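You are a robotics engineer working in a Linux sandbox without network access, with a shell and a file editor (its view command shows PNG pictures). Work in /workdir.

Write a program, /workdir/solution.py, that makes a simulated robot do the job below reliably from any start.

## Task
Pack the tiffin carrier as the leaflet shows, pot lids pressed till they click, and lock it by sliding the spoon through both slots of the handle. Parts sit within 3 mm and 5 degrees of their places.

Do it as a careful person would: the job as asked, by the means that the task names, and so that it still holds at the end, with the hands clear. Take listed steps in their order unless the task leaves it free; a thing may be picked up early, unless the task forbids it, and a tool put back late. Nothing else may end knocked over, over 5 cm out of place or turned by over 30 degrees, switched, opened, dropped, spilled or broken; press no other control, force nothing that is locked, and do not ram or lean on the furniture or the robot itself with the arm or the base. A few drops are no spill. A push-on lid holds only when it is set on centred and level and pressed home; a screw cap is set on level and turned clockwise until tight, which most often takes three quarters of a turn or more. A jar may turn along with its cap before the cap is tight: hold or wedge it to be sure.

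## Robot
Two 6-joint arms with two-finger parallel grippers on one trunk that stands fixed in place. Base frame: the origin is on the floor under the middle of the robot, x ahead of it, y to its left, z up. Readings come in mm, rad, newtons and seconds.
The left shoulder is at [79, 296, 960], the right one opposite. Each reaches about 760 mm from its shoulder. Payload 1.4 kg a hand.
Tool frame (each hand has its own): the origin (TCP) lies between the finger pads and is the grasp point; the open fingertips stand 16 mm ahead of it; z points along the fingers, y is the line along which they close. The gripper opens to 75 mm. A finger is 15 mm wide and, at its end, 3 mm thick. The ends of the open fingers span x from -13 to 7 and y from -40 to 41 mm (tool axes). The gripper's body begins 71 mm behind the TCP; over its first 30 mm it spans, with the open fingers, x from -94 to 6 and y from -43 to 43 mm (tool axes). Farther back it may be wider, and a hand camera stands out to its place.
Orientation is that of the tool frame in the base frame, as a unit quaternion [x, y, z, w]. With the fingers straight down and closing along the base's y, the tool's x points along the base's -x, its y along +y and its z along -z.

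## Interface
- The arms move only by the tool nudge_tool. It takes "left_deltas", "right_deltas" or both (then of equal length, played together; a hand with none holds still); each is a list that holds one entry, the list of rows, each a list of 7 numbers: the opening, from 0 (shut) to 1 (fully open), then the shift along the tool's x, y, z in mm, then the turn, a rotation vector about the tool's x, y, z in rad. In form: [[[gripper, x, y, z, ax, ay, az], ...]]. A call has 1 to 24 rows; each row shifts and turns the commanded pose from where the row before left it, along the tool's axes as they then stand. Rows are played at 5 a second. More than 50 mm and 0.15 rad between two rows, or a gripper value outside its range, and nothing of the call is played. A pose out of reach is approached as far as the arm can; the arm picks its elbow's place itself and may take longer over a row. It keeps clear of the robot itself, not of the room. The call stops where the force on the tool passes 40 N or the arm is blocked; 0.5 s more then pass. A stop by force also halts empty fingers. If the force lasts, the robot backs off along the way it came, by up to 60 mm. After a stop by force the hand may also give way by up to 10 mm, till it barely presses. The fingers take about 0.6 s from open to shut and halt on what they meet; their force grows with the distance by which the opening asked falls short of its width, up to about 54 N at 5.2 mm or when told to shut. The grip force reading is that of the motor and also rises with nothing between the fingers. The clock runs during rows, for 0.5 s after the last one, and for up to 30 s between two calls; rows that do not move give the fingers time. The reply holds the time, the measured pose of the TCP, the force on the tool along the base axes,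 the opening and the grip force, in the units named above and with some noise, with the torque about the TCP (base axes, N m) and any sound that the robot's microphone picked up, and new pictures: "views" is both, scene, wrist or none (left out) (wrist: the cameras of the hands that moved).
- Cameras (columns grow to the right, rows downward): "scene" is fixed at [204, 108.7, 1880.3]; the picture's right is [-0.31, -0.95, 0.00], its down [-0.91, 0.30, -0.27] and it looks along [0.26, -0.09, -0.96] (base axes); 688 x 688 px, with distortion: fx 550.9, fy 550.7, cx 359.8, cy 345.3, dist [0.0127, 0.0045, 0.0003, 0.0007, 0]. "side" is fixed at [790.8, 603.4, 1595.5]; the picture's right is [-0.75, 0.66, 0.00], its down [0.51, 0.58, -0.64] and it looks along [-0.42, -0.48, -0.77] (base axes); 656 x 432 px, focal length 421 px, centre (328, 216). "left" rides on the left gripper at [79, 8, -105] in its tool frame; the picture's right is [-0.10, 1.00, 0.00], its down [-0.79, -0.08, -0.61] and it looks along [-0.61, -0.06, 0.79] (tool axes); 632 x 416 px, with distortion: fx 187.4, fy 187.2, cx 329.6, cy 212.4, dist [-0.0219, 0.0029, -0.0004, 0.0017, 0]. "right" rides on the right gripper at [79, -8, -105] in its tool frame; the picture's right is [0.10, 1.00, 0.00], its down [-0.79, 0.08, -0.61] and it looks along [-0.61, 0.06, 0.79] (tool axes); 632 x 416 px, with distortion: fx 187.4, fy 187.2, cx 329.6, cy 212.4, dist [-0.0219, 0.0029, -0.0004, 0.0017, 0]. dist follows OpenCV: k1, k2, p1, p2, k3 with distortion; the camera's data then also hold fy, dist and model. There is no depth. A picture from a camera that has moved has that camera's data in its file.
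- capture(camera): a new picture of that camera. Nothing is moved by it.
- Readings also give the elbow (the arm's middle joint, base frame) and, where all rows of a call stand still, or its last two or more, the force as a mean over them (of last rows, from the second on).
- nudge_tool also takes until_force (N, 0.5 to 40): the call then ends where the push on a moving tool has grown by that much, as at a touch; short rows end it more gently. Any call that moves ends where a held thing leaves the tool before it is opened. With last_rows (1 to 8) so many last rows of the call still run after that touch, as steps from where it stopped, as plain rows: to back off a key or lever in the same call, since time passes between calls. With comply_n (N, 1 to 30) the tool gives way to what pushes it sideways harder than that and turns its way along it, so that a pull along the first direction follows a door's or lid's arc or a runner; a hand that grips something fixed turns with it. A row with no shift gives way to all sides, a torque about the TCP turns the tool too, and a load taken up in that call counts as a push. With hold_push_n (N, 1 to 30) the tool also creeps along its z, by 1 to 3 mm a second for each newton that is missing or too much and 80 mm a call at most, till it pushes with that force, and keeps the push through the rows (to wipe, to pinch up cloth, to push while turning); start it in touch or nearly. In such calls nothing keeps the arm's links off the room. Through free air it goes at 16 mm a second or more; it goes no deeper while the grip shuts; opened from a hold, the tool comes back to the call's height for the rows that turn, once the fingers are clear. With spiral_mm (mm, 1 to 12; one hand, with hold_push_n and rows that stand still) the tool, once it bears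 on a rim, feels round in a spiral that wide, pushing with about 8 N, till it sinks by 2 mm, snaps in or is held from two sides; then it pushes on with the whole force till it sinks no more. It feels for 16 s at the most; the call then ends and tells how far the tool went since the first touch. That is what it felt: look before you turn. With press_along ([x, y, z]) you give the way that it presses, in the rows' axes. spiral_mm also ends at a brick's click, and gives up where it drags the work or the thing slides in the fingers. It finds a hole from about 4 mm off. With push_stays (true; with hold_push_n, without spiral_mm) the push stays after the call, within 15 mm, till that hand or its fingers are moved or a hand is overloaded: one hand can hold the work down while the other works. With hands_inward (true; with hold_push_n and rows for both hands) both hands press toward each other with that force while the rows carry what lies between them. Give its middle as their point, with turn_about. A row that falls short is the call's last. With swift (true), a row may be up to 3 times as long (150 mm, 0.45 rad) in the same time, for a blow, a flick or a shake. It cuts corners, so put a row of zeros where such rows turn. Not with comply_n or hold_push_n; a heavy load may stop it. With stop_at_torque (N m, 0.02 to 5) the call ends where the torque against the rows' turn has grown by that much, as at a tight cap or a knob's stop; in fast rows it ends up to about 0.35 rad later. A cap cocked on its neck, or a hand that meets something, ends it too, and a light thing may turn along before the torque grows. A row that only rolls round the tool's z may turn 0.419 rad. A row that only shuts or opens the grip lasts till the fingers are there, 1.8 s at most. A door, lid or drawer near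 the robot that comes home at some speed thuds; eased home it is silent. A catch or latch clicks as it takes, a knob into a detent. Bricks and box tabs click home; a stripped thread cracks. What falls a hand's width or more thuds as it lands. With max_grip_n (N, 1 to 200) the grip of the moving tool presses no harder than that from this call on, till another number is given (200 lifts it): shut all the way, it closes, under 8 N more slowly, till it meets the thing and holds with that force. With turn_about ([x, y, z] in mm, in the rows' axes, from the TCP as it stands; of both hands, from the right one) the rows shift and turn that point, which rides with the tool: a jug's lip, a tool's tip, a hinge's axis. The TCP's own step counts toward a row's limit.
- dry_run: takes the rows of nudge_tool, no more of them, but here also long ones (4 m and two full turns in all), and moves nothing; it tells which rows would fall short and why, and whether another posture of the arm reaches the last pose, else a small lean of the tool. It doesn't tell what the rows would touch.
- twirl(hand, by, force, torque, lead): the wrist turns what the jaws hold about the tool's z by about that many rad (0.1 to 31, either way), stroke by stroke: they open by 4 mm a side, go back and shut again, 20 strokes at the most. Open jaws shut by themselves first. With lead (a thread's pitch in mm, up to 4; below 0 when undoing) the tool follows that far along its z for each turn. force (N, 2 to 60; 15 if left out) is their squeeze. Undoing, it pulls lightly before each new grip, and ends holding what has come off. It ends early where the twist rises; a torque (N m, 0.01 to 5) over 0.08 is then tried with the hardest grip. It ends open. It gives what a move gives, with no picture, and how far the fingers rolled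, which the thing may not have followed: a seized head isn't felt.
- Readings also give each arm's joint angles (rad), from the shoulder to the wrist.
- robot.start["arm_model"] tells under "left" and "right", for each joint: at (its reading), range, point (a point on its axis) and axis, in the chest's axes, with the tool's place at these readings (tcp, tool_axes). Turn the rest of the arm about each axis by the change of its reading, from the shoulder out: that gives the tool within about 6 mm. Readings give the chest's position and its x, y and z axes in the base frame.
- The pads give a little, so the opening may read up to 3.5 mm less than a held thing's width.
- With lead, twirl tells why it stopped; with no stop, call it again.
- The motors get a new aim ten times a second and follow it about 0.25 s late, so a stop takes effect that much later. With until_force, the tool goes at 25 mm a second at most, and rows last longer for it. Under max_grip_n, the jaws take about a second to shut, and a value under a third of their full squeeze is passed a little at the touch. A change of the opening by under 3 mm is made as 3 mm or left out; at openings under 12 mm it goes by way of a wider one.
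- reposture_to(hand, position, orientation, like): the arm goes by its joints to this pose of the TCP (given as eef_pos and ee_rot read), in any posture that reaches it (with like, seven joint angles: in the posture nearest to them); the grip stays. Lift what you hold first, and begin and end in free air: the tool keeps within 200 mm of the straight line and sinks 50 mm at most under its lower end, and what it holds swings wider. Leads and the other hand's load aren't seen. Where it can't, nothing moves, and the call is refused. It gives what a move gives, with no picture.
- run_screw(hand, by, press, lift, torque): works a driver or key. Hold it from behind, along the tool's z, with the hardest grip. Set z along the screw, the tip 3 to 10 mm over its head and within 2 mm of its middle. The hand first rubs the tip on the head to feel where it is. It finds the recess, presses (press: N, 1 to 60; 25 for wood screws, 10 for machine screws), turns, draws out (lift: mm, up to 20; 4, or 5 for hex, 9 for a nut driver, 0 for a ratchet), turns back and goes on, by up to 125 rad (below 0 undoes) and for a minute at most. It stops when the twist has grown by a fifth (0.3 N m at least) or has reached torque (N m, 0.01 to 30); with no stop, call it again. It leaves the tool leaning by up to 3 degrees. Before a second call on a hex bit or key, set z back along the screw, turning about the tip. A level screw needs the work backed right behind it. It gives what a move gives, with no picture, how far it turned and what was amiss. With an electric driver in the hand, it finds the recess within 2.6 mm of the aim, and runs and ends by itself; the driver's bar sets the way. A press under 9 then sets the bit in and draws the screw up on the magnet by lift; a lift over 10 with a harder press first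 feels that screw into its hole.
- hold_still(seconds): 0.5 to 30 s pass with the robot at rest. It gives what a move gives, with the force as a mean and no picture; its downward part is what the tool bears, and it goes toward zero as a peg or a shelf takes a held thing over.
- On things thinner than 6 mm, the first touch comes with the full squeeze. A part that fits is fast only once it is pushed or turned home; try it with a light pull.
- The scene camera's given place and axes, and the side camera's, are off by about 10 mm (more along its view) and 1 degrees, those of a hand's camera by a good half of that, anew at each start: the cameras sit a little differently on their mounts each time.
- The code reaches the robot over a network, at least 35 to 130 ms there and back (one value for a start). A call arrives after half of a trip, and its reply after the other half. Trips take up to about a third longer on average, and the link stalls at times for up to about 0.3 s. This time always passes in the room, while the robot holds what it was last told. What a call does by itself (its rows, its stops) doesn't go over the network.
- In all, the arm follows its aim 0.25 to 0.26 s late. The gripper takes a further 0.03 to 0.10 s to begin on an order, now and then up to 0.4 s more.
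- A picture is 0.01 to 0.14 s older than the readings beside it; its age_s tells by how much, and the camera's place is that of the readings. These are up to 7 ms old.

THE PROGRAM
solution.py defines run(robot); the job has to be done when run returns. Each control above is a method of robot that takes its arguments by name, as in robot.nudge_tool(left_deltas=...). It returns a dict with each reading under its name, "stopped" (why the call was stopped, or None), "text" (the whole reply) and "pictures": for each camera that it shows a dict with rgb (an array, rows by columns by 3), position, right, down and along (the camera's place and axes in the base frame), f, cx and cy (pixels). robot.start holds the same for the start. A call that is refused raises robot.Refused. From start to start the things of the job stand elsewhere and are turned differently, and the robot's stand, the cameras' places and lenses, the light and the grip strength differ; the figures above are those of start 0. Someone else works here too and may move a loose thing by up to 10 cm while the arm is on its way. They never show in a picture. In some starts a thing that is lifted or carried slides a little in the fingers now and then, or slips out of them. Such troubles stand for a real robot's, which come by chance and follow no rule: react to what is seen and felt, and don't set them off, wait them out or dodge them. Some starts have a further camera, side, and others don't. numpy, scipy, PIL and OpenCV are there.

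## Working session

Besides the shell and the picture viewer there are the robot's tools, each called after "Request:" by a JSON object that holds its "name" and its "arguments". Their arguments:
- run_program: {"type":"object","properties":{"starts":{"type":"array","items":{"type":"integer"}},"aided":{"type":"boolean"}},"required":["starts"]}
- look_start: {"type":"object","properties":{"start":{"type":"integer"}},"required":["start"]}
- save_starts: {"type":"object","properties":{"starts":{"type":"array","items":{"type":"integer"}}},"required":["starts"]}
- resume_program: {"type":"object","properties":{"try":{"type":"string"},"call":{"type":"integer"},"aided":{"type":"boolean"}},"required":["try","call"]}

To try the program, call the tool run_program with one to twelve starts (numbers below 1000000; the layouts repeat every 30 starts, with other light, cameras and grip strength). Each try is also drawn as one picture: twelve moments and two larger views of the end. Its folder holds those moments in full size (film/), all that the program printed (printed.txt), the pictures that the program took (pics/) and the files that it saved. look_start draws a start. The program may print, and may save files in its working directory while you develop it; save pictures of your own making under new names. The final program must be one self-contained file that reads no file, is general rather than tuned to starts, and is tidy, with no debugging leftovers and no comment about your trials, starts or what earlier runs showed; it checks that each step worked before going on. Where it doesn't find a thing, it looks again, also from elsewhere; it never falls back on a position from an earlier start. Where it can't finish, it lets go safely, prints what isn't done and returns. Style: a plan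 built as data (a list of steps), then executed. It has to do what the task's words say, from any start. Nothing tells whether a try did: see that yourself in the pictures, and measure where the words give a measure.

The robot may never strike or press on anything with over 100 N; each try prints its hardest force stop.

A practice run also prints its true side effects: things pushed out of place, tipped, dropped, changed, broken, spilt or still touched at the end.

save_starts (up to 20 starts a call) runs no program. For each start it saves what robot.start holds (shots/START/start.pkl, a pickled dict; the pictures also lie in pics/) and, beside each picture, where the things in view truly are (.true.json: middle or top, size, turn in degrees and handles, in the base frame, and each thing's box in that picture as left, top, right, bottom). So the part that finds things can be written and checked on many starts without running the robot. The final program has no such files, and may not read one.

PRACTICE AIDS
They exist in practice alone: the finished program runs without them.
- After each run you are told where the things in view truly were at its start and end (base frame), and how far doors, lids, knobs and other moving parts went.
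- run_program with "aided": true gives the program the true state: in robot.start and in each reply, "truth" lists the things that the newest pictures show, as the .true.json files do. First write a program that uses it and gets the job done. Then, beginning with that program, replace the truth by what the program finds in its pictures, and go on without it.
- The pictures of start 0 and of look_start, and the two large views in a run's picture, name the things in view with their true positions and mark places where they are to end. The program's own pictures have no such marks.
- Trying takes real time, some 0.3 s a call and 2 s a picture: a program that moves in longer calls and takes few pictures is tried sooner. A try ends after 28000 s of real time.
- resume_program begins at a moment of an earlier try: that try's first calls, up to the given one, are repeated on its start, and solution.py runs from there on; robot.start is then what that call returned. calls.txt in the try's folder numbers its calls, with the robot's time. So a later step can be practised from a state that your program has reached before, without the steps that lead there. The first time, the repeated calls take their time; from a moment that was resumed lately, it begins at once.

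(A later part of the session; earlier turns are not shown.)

View /workdir/v/a.png

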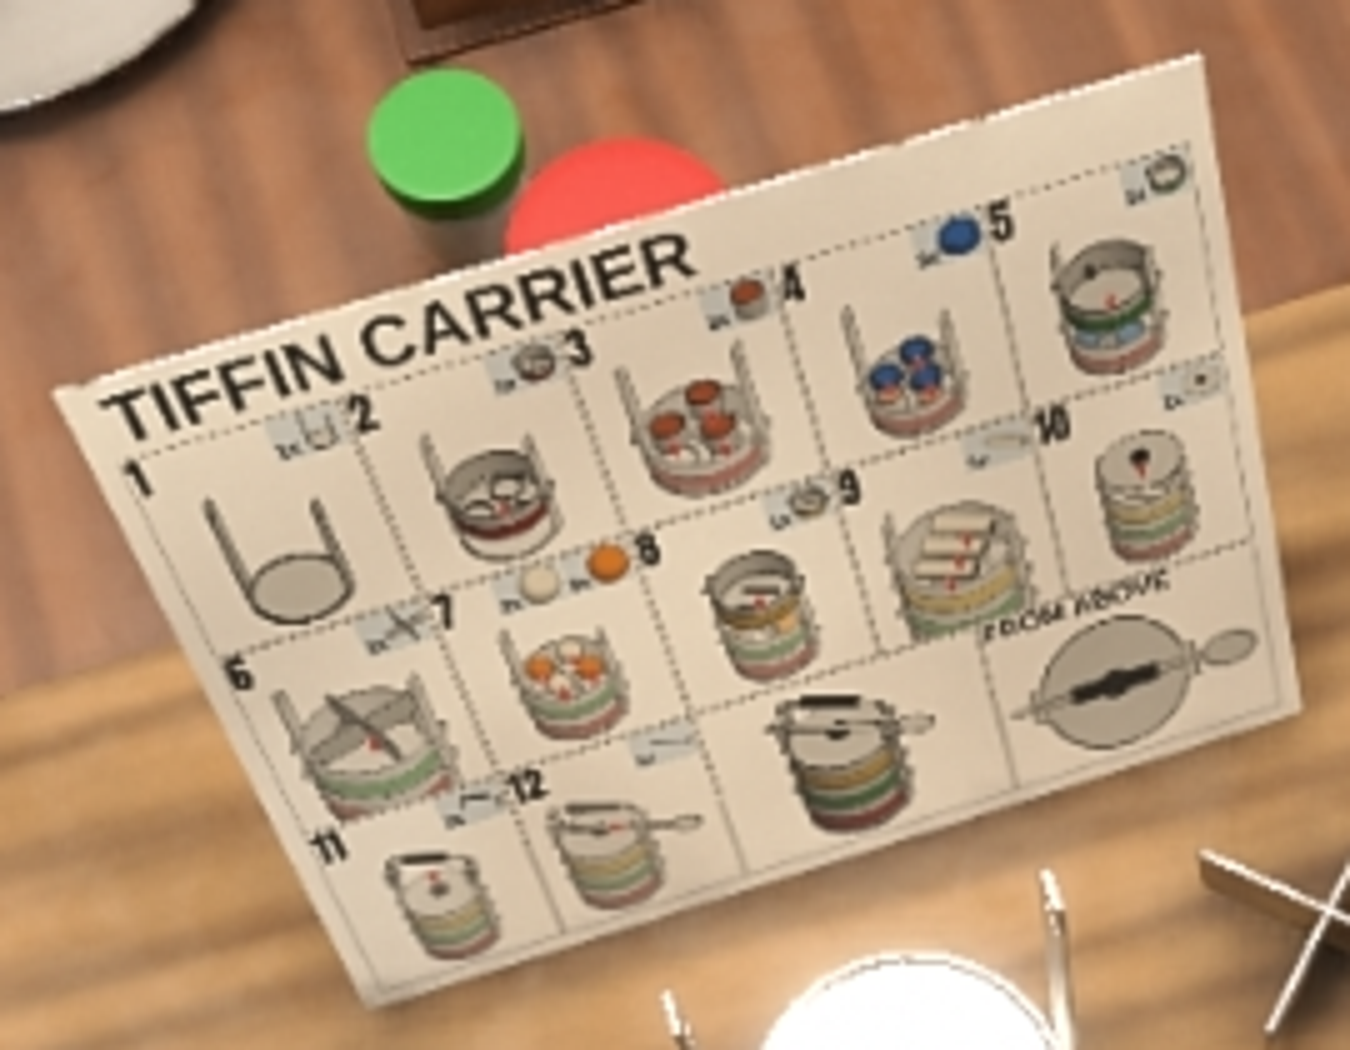

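View /workdir/v/b.png

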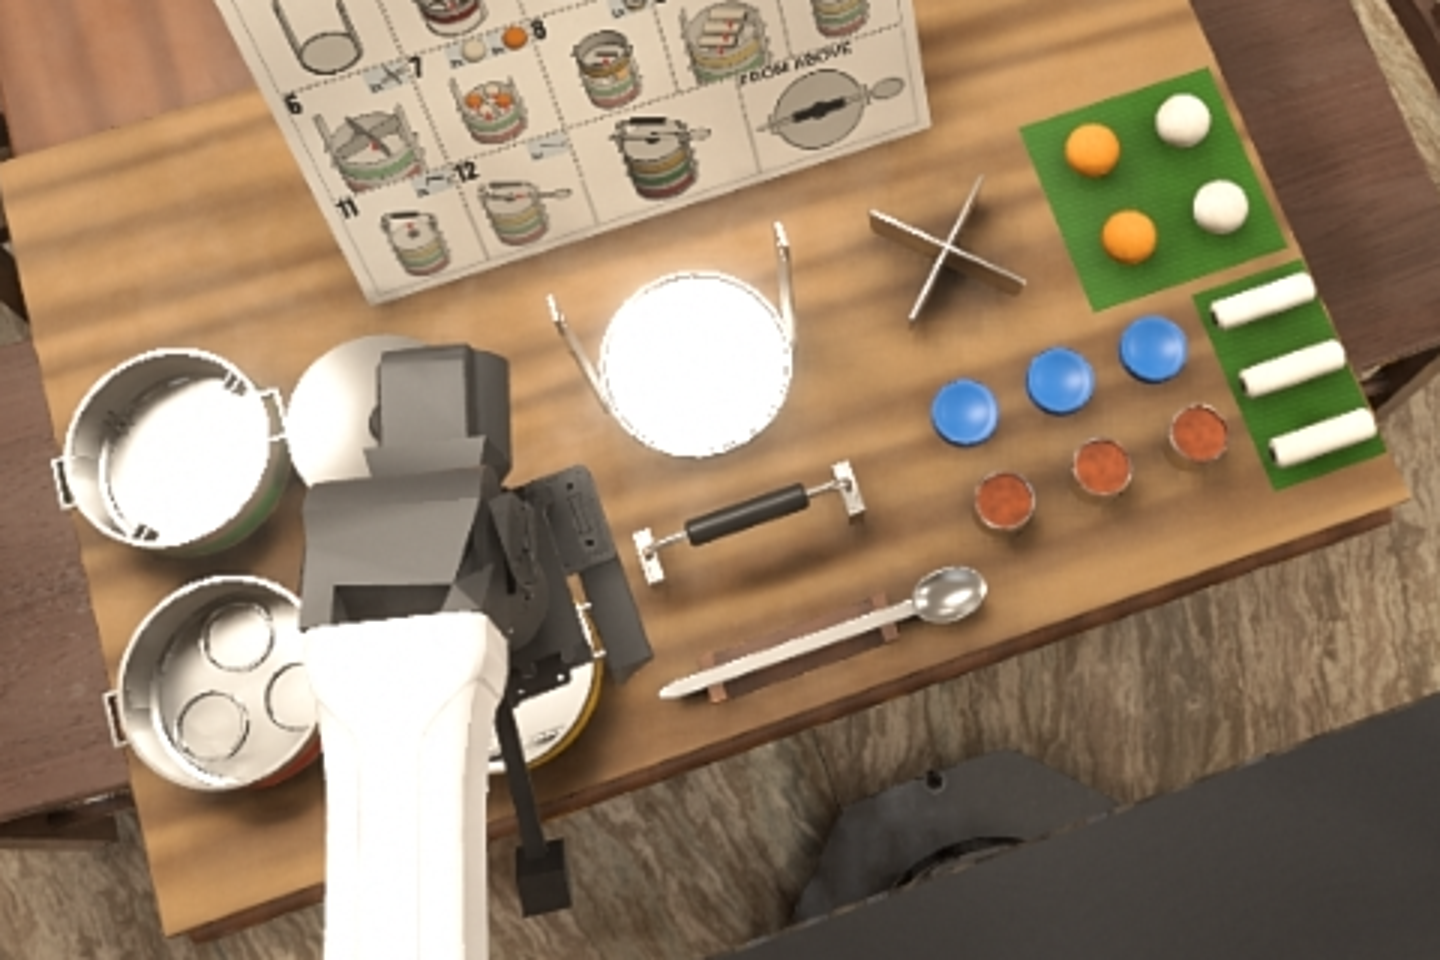

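View /workdir/v/c.png

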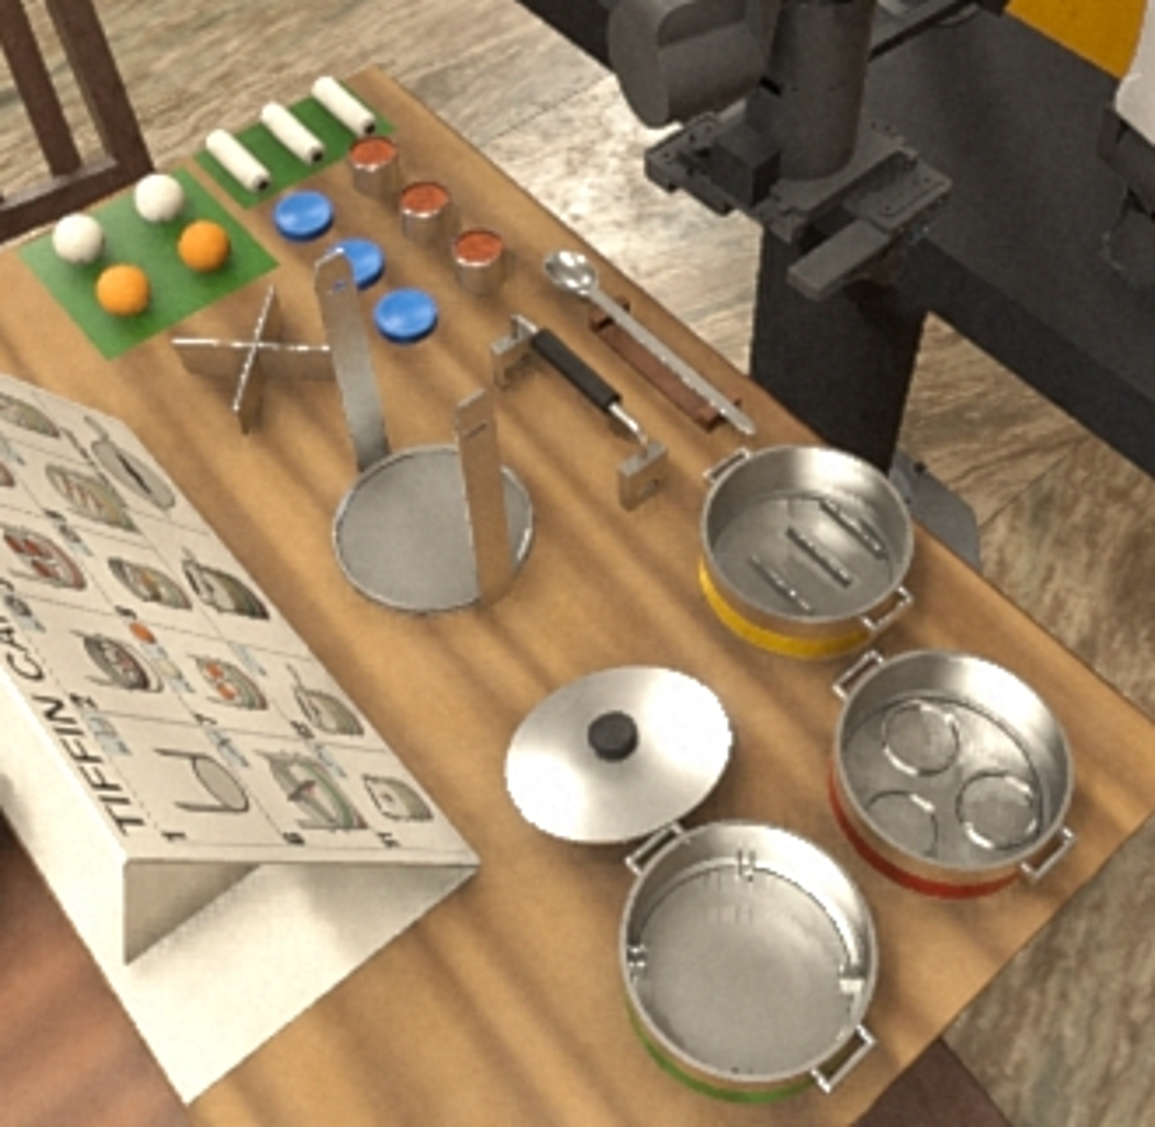

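```bash
cd /workdir; python3 -c "
from PIL import Image
for k in range(3):
    M=Image.new('RGB',(688*3,688*2))
    for i in range(6):
        M.paste(Image.open(f'shots/{1+k*6+i}/pics/000_scene.png').resize((688,688)),((i%3)*688,(i//3)*688))
    M.save(f'v/m{k}.png')
"
python3 - <<'E'
import json,glob
for s in range(0,30):
    T={}
    for c in ['scene','side','left','right']:
        try: d=json.load(open(f'/workdir/shots/{s}/pics/000_{c}.true.json'))
        except: print('no',c); continue
        for t in d['things']: T[(t['name'],tuple(t['centre']))]=t
    if s<5:
        print('---',s)
        for k,t in sorted(T.items()): print({a:b for a,b in t.items() if a!='box'})
E
```

```text
--- 0
{'name': 'carrier handle', 'centre': [410.0, 100.0, 798.0], 'size': [150.0, 35.0, 79.0], 'yaw': -90.0, 'tilt': 0, 'foot_top_z': [759.0, 838.0]}
{'name': 'carrier lid', 'centre': [553.0, 308.0, 791.0], 'size': [132.0, 132.0, 25.0], 'yaw': 0.0, 'tilt': 21, 'foot_top_z': [753.0, 830.0]}
{'name': 'chutney pot', 'centre': [370.0, -205.0, 776.0], 'size': [40.0, 40.0, 35.0], 'yaw': -90.0, 'tilt': 0, 'foot_top_z': [759.0, 794.0]}
{'name': 'chutney pot', 'centre': [370.0, -135.0, 776.0], 'size': [40.0, 40.0, 35.0], 'yaw': -90.0, 'tilt': 0, 'foot_top_z': [759.0, 794.0]}
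{'name': 'chutney pot', 'centre': [370.0, -65.0, 776.0], 'size': [40.0, 40.0, 35.0], 'yaw': 0.0, 'tilt': 0, 'foot_top_z': [759.0, 794.0]}
{'name': 'cross divider', 'centre': [550.0, -90.0, 777.0], 'size': [87.0, 87.0, 36.0], 'yaw': 0.0, 'tilt': 0, 'foot_top_z': [759.0, 795.0]}
{'name': 'green tin', 'centre': [580.0, 445.0, 787.0], 'size': [152.0, 132.0, 56.0], 'yaw': -90.0, 'tilt': 0, 'foot_top_z': [759.0, 815.0]}
{'name': 'locking spoon', 'centre': [325.0, 78.0, 775.0], 'size': [226.0, 34.0, 9.0], 'yaw': -90.0, 'tilt': 0, 'foot_top_z': [770.0, 779.0]}
{'name': 'orange laddoo', 'centre': [520.0, -217.0, 777.0], 'size': [38.0, 38.0, 36.0], 'yaw': 0.0, 'tilt': 0, 'foot_top_z': [759.0, 794.0]}
{'name': 'orange laddoo', 'centre': [590.0, -217.0, 777.0], 'size': [38.0, 38.0, 36.0], 'yaw': 0.0, 'tilt': 0, 'foot_top_z': [759.0, 794.0]}
{'name': 'pitha roll', 'centre': [343.0, -290.0, 769.0], 'size': [72.0, 21.0, 20.0], 'yaw': -90.0, 'tilt': 0, 'foot_top_z': [759.0, 779.0]}
{'name': 'pitha roll', 'centre': [395.0, -290.0, 769.0], 'size': [72.0, 21.0, 20.0], 'yaw': -90.0, 'tilt': 0, 'foot_top_z': [759.0, 779.0]}
{'name': 'pitha roll', 'centre': [447.0, -290.0, 769.0], 'size': [72.0, 21.0, 20.0], 'yaw': -90.0, 'tilt': 0, 'foot_top_z': [759.0, 779.0]}
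{'name': 'red tin', 'centre': [420.0, 445.0, 787.0], 'size': [152.0, 132.0, 56.0], 'yaw': -90.0, 'tilt': 0, 'foot_top_z': [759.0, 815.0]}
{'name': 'white coconut laddoo', 'centre': [520.0, -287.0, 777.0], 'size': [38.0, 38.0, 36.0], 'yaw': 0.0, 'tilt': 0, 'foot_top_z': [759.0, 794.0]}
{'name': 'white coconut laddoo', 'centre': [590.0, -287.0, 777.0], 'size': [38.0, 38.0, 36.0], 'yaw': 0.0, 'tilt': 0, 'foot_top_z': [759.0, 794.0]}
--- 1
{'name': 'carrier handle', 'centre': [460.0, -50.0, 798.0], 'size': [150.0, 35.0, 79.0], 'yaw': -90.0, 'tilt': 0, 'foot_top_z': [759.0, 838.0]}
{'name': 'carrier lid', 'centre': [600.0, 136.0, 771.0], 'size': [132.0, 132.0, 25.0], 'yaw': -1.0, 'tilt': 0, 'foot_top_z': [759.0, 784.0]}
{'name': 'chutney pot', 'centre': [420.0, -355.0, 776.0], 'size': [40.0, 40.0, 35.0], 'yaw': -90.0, 'tilt': 0, 'foot_top_z': [759.0, 794.0]}
{'name': 'chutney pot', 'centre': [420.0, -285.0, 776.0], 'size': [40.0, 40.0, 35.0], 'yaw': -90.0, 'tilt': 0, 'foot_top_z': [759.0, 794.0]}
{'name': 'chutney pot', 'centre': [420.0, -215.0, 776.0], 'size': [40.0, 40.0, 35.0], 'yaw': 0.0, 'tilt': 0, 'foot_top_z': [759.0, 794.0]}
{'name': 'cross divider', 'centre': [600.0, -240.0, 777.0], 'size': [87.0, 87.0, 36.0], 'yaw': 0.0, 'tilt': 0, 'foot_top_z': [759.0, 795.0]}
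{'name': 'green tin', 'centre': [630.0, 295.0, 787.0], 'size': [152.0, 132.0, 56.0], 'yaw': -90.0, 'tilt': 0, 'foot_top_z': [759.0, 815.0]}
{'name': 'locking spoon', 'centre': [375.0, -72.0, 775.0], 'size': [226.0, 34.0, 9.0], 'yaw': -90.0, 'tilt': 0, 'foot_top_z': [770.0, 779.0]}
{'name': 'orange laddoo', 'centre': [570.0, -367.0, 777.0], 'size': [38.0, 38.0, 36.0], 'yaw': 0.0, 'tilt': 0, 'foot_top_z': [759.0, 794.0]}
{'name': 'orange laddoo', 'centre': [640.0, -367.0, 777.0], 'size': [38.0, 38.0, 36.0], 'yaw': 0.0, 'tilt': 0, 'foot_top_z': [759.0, 794.0]}
{'name': 'pitha roll', 'centre': [393.0, -440.0, 769.0], 'size': [72.0, 21.0, 20.0], 'yaw': -90.0, 'tilt': 0, 'foot_top_z': [759.0, 779.0]}
{'name': 'pitha roll', 'centre': [445.0, -440.0, 769.0], 'size': [72.0, 21.0, 20.0], 'yaw': -90.0, 'tilt': 0, 'foot_top_z': [759.0, 779.0]}
{'name': 'pitha roll', 'centre': [497.0, -440.0, 769.0], 'size': [72.0, 21.0, 20.0], 'yaw': -90.0, 'tilt': 0, 'foot_top_z': [759.0, 779.0]}
{'name': 'red tin', 'centre': [470.0, 295.0, 787.0], 'size': [152.0, 132.0, 56.0], 'yaw': -90.0, 'tilt': 0, 'foot_top_z': [759.0, 815.0]}
{'name': 'white coconut laddoo', 'centre': [570.0, -437.0, 777.0], 'size': [38.0, 38.0, 36.0], 'yaw': 0.0, 'tilt': 0, 'foot_top_z': [759.0, 794.0]}
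{'name': 'white coconut laddoo', 'centre': [640.0, -437.0, 777.0], 'size': [38.0, 38.0, 36.0], 'yaw': 0.0, 'tilt': 0, 'foot_top_z': [759.0, 794.0]}
--- 2
{'name': 'carrier handle', 'centre': [360.0, -50.0, 798.0], 'size': [150.0, 35.0, 79.0], 'yaw': -90.0, 'tilt': 0, 'foot_top_z': [759.0, 838.0]}
{'name': 'carrier lid', 'centre': [514.0, 147.0, 771.0], 'size': [132.0, 132.0, 25.0], 'yaw': 2.0, 'tilt': 0, 'foot_top_z': [759.0, 784.0]}
{'name': 'chutney pot', 'centre': [320.0, -355.0, 776.0], 'size': [40.0, 40.0, 35.0], 'yaw': -90.0, 'tilt': 0, 'foot_top_z': [759.0, 794.0]}
{'name': 'chutney pot', 'centre': [320.0, -285.0, 776.0], 'size': [40.0, 40.0, 35.0], 'yaw': -90.0, 'tilt': 0, 'foot_top_z': [759.0, 794.0]}
{'name': 'chutney pot', 'centre': [320.0, -215.0, 776.0], 'size': [40.0, 40.0, 35.0], 'yaw': 0.0, 'tilt': 0, 'foot_top_z': [759.0, 794.0]}
{'name': 'cross divider', 'centre': [500.0, -240.0, 777.0], 'size': [87.0, 87.0, 36.0], 'yaw': 0.0, 'tilt': 0, 'foot_top_z': [759.0, 795.0]}
{'name': 'green tin', 'centre': [530.0, 295.0, 787.0], 'size': [152.0, 132.0, 56.0], 'yaw': -90.0, 'tilt': 0, 'foot_top_z': [759.0, 815.0]}
{'name': 'locking spoon', 'centre': [275.0, -72.0, 775.0], 'size': [226.0, 34.0, 9.0], 'yaw': -90.0, 'tilt': 0, 'foot_top_z': [770.0, 779.0]}
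{'name': 'orange laddoo', 'centre': [470.0, -367.0, 777.0], 'size': [38.0, 38.0, 36.0], 'yaw': 0.0, 'tilt': 0, 'foot_top_z': [759.0, 794.0]}
{'name': 'orange laddoo', 'centre': [540.0, -367.0, 777.0], 'size': [38.0, 38.0, 36.0], 'yaw': 0.0, 'tilt': 0, 'foot_top_z': [759.0, 794.0]}
{'name': 'pitha roll', 'centre': [293.0, -440.0, 769.0], 'size': [72.0, 21.0, 20.0], 'yaw': -90.0, 'tilt': 0, 'foot_top_z': [759.0, 779.0]}
{'name': 'pitha roll', 'centre': [345.0, -440.0, 769.0], 'size': [72.0, 21.0, 20.0], 'yaw': -90.0, 'tilt': 0, 'foot_top_z': [759.0, 779.0]}
{'name': 'pitha roll', 'centre': [397.0, -440.0, 769.0], 'size': [72.0, 21.0, 20.0], 'yaw': -90.0, 'tilt': 0, 'foot_top_z': [759.0, 779.0]}
{'name': 'red tin', 'centre': [370.0, 295.0, 787.0], 'size': [152.0, 132.0, 56.0], 'yaw': -90.0, 'tilt': 0, 'foot_top_z': [759.0, 815.0]}
{'name': 'white coconut laddoo', 'centre': [470.0, -437.0, 777.0], 'size': [38.0, 38.0, 36.0], 'yaw': 0.0, 'tilt': 0, 'foot_top_z': [759.0, 794.0]}
{'name': 'white coconut laddoo', 'centre': [540.0, -437.0, 777.0], 'size': [38.0, 38.0, 36.0], 'yaw': 0.0, 'tilt': 0, 'foot_top_z': [759.0, 794.0]}
--- 3
{'name': 'carrier handle', 'centre': [460.0, 50.0, 798.0], 'size': [150.0, 35.0, 79.0], 'yaw': -90.0, 'tilt': 0, 'foot_top_z': [759.0, 838.0]}
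{'name': 'carrier lid', 'centre': [593.0, 262.0, 791.0], 'size': [132.0, 132.0, 25.0], 'yaw': -11.0, 'tilt': 21, 'foot_top_z': [753.0, 830.0]}
{'name': 'chutney pot', 'centre': [420.0, -255.0, 776.0], 'size': [40.0, 40.0, 35.0], 'yaw': -90.0, 'tilt': 0, 'foot_top_z': [759.0, 794.0]}
{'name': 'chutney pot', 'centre': [420.0, -185.0, 776.0], 'size': [40.0, 40.0, 35.0], 'yaw': -90.0, 'tilt': 0, 'foot_top_z': [759.0, 794.0]}
{'name': 'chutney pot', 'centre': [420.0, -115.0, 776.0], 'size': [40.0, 40.0, 35.0], 'yaw': 0.0, 'tilt': 0, 'foot_top_z': [759.0, 794.0]}
{'name': 'cross divider', 'centre': [600.0, -140.0, 777.0], 'size': [87.0, 87.0, 36.0], 'yaw': 0.0, 'tilt': 0, 'foot_top_z': [759.0, 795.0]}
{'name': 'green tin', 'centre': [630.0, 398.0, 787.0], 'size': [152.0, 132.0, 56.0], 'yaw': -90.0, 'tilt': 0, 'foot_top_z': [759.0, 815.0]}
{'name': 'locking spoon', 'centre': [375.0, 28.0, 775.0], 'size': [226.0, 34.0, 9.0], 'yaw': -90.0, 'tilt': 0, 'foot_top_z': [770.0, 779.0]}
{'name': 'orange laddoo', 'centre': [570.0, -267.0, 777.0], 'size': [38.0, 38.0, 36.0], 'yaw': 0.0, 'tilt': 0, 'foot_top_z': [759.0, 794.0]}
{'name': 'orange laddoo', 'centre': [640.0, -267.0, 777.0], 'size': [38.0, 38.0, 36.0], 'yaw': 0.0, 'tilt': 0, 'foot_top_z': [759.0, 794.0]}
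{'name': 'pitha roll', 'centre': [393.0, -340.0, 769.0], 'size': [72.0, 21.0, 20.0], 'yaw': -90.0, 'tilt': 0, 'foot_top_z': [759.0, 779.0]}
{'name': 'pitha roll', 'centre': [445.0, -340.0, 769.0], 'size': [72.0, 21.0, 20.0], 'yaw': -90.0, 'tilt': 0, 'foot_top_z': [759.0, 779.0]}
{'name': 'pitha roll', 'centre': [497.0, -340.0, 769.0], 'size': [72.0, 21.0, 20.0], 'yaw': -90.0, 'tilt': 0, 'foot_top_z': [759.0, 779.0]}
{'name': 'red tin', 'centre': [470.0, 395.0, 787.0], 'size': [152.0, 132.0, 56.0], 'yaw': -90.0, 'tilt': 0, 'foot_top_z': [759.0, 815.0]}
{'name': 'white coconut laddoo', 'centre': [570.0, -337.0, 777.0], 'size': [38.0, 38.0, 36.0], 'yaw': 0.0, 'tilt': 0, 'foot_top_z': [759.0, 794.0]}
{'name': 'white coconut laddoo', 'centre': [640.0, -337.0, 777.0], 'size': [38.0, 38.0, 36.0], 'yaw': 0.0, 'tilt': 0, 'foot_top_z': [759.0, 794.0]}
--- 4
{'name': 'carrier handle', 'centre': [410.0, -100.0, 798.0], 'size': [150.0, 35.0, 79.0], 'yaw': -90.0, 'tilt': 0, 'foot_top_z': [759.0, 838.0]}
{'name': 'carrier lid', 'centre': [545.0, 75.0, 771.0], 'size': [132.0, 132.0, 25.0], 'yaw': 0.0, 'tilt': 0, 'foot_top_z': [759.0, 784.0]}
{'name': 'chutney pot', 'centre': [370.0, -405.0, 776.0], 'size': [40.0, 40.0, 35.0], 'yaw': -90.0, 'tilt': 0, 'foot_top_z': [759.0, 794.0]}
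{'name': 'chutney pot', 'centre': [370.0, -335.0, 776.0], 'size': [40.0, 40.0, 35.0], 'yaw': -90.0, 'tilt': 0, 'foot_top_z': [759.0, 794.0]}
{'name': 'chutney pot', 'centre': [370.0, -265.0, 776.0], 'size': [40.0, 40.0, 35.0], 'yaw': 0.0, 'tilt': 0, 'foot_top_z': [759.0, 794.0]}
{'name': 'cross divider', 'centre': [550.0, -290.0, 777.0], 'size': [87.0, 87.0, 36.0], 'yaw': 0.0, 'tilt': 0, 'foot_top_z': [759.0, 795.0]}
{'name': 'green tin', 'centre': [580.0, 245.0, 787.0], 'size': [152.0, 132.0, 56.0], 'yaw': -90.0, 'tilt': 0, 'foot_top_z': [759.0, 815.0]}
{'name': 'locking spoon', 'centre': [325.0, -122.0, 775.0], 'size': [226.0, 34.0, 9.0], 'yaw': -90.0, 'tilt': 0, 'foot_top_z': [770.0, 779.0]}
{'name': 'orange laddoo', 'centre': [520.0, -417.0, 777.0], 'size': [38.0, 38.0, 36.0], 'yaw': 0.0, 'tilt': 0, 'foot_top_z': [759.0, 794.0]}
{'name': 'orange laddoo', 'centre': [590.0, -417.0, 777.0], 'size': [38.0, 38.0, 36.0], 'yaw': 0.0, 'tilt': 0, 'foot_top_z': [759.0, 794.0]}
{'name': 'pitha roll', 'centre': [343.0, -490.0, 769.0], 'size': [72.0, 21.0, 20.0], 'yaw': -90.0, 'tilt': 0, 'foot_top_z': [759.0, 779.0]}
{'name': 'pitha roll', 'centre': [395.0, -490.0, 769.0], 'size': [72.0, 21.0, 20.0], 'yaw': -90.0, 'tilt': 0, 'foot_top_z': [759.0, 779.0]}
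{'name': 'pitha roll', 'centre': [447.0, -490.0, 769.0], 'size': [72.0, 21.0, 20.0], 'yaw': -90.0, 'tilt': 0, 'foot_top_z': [759.0, 779.0]}
{'name': 'red tin', 'centre': [420.0, 245.0, 787.0], 'size': [152.0, 132.0, 56.0], 'yaw': -90.0, 'tilt': 0, 'foot_top_z': [759.0, 815.0]}
{'name': 'white coconut laddoo', 'centre': [520.0, -487.0, 777.0], 'size': [38.0, 38.0, 36.0], 'yaw': 0.0, 'tilt': 0, 'foot_top_z': [759.0, 794.0]}
{'name': 'white coconut laddoo', 'centre': [590.0, -487.0, 777.0], 'size': [38.0, 38.0, 36.0], 'yaw': 0.0, 'tilt': 0, 'foot_top_z': [759.0, 794.0]}
```

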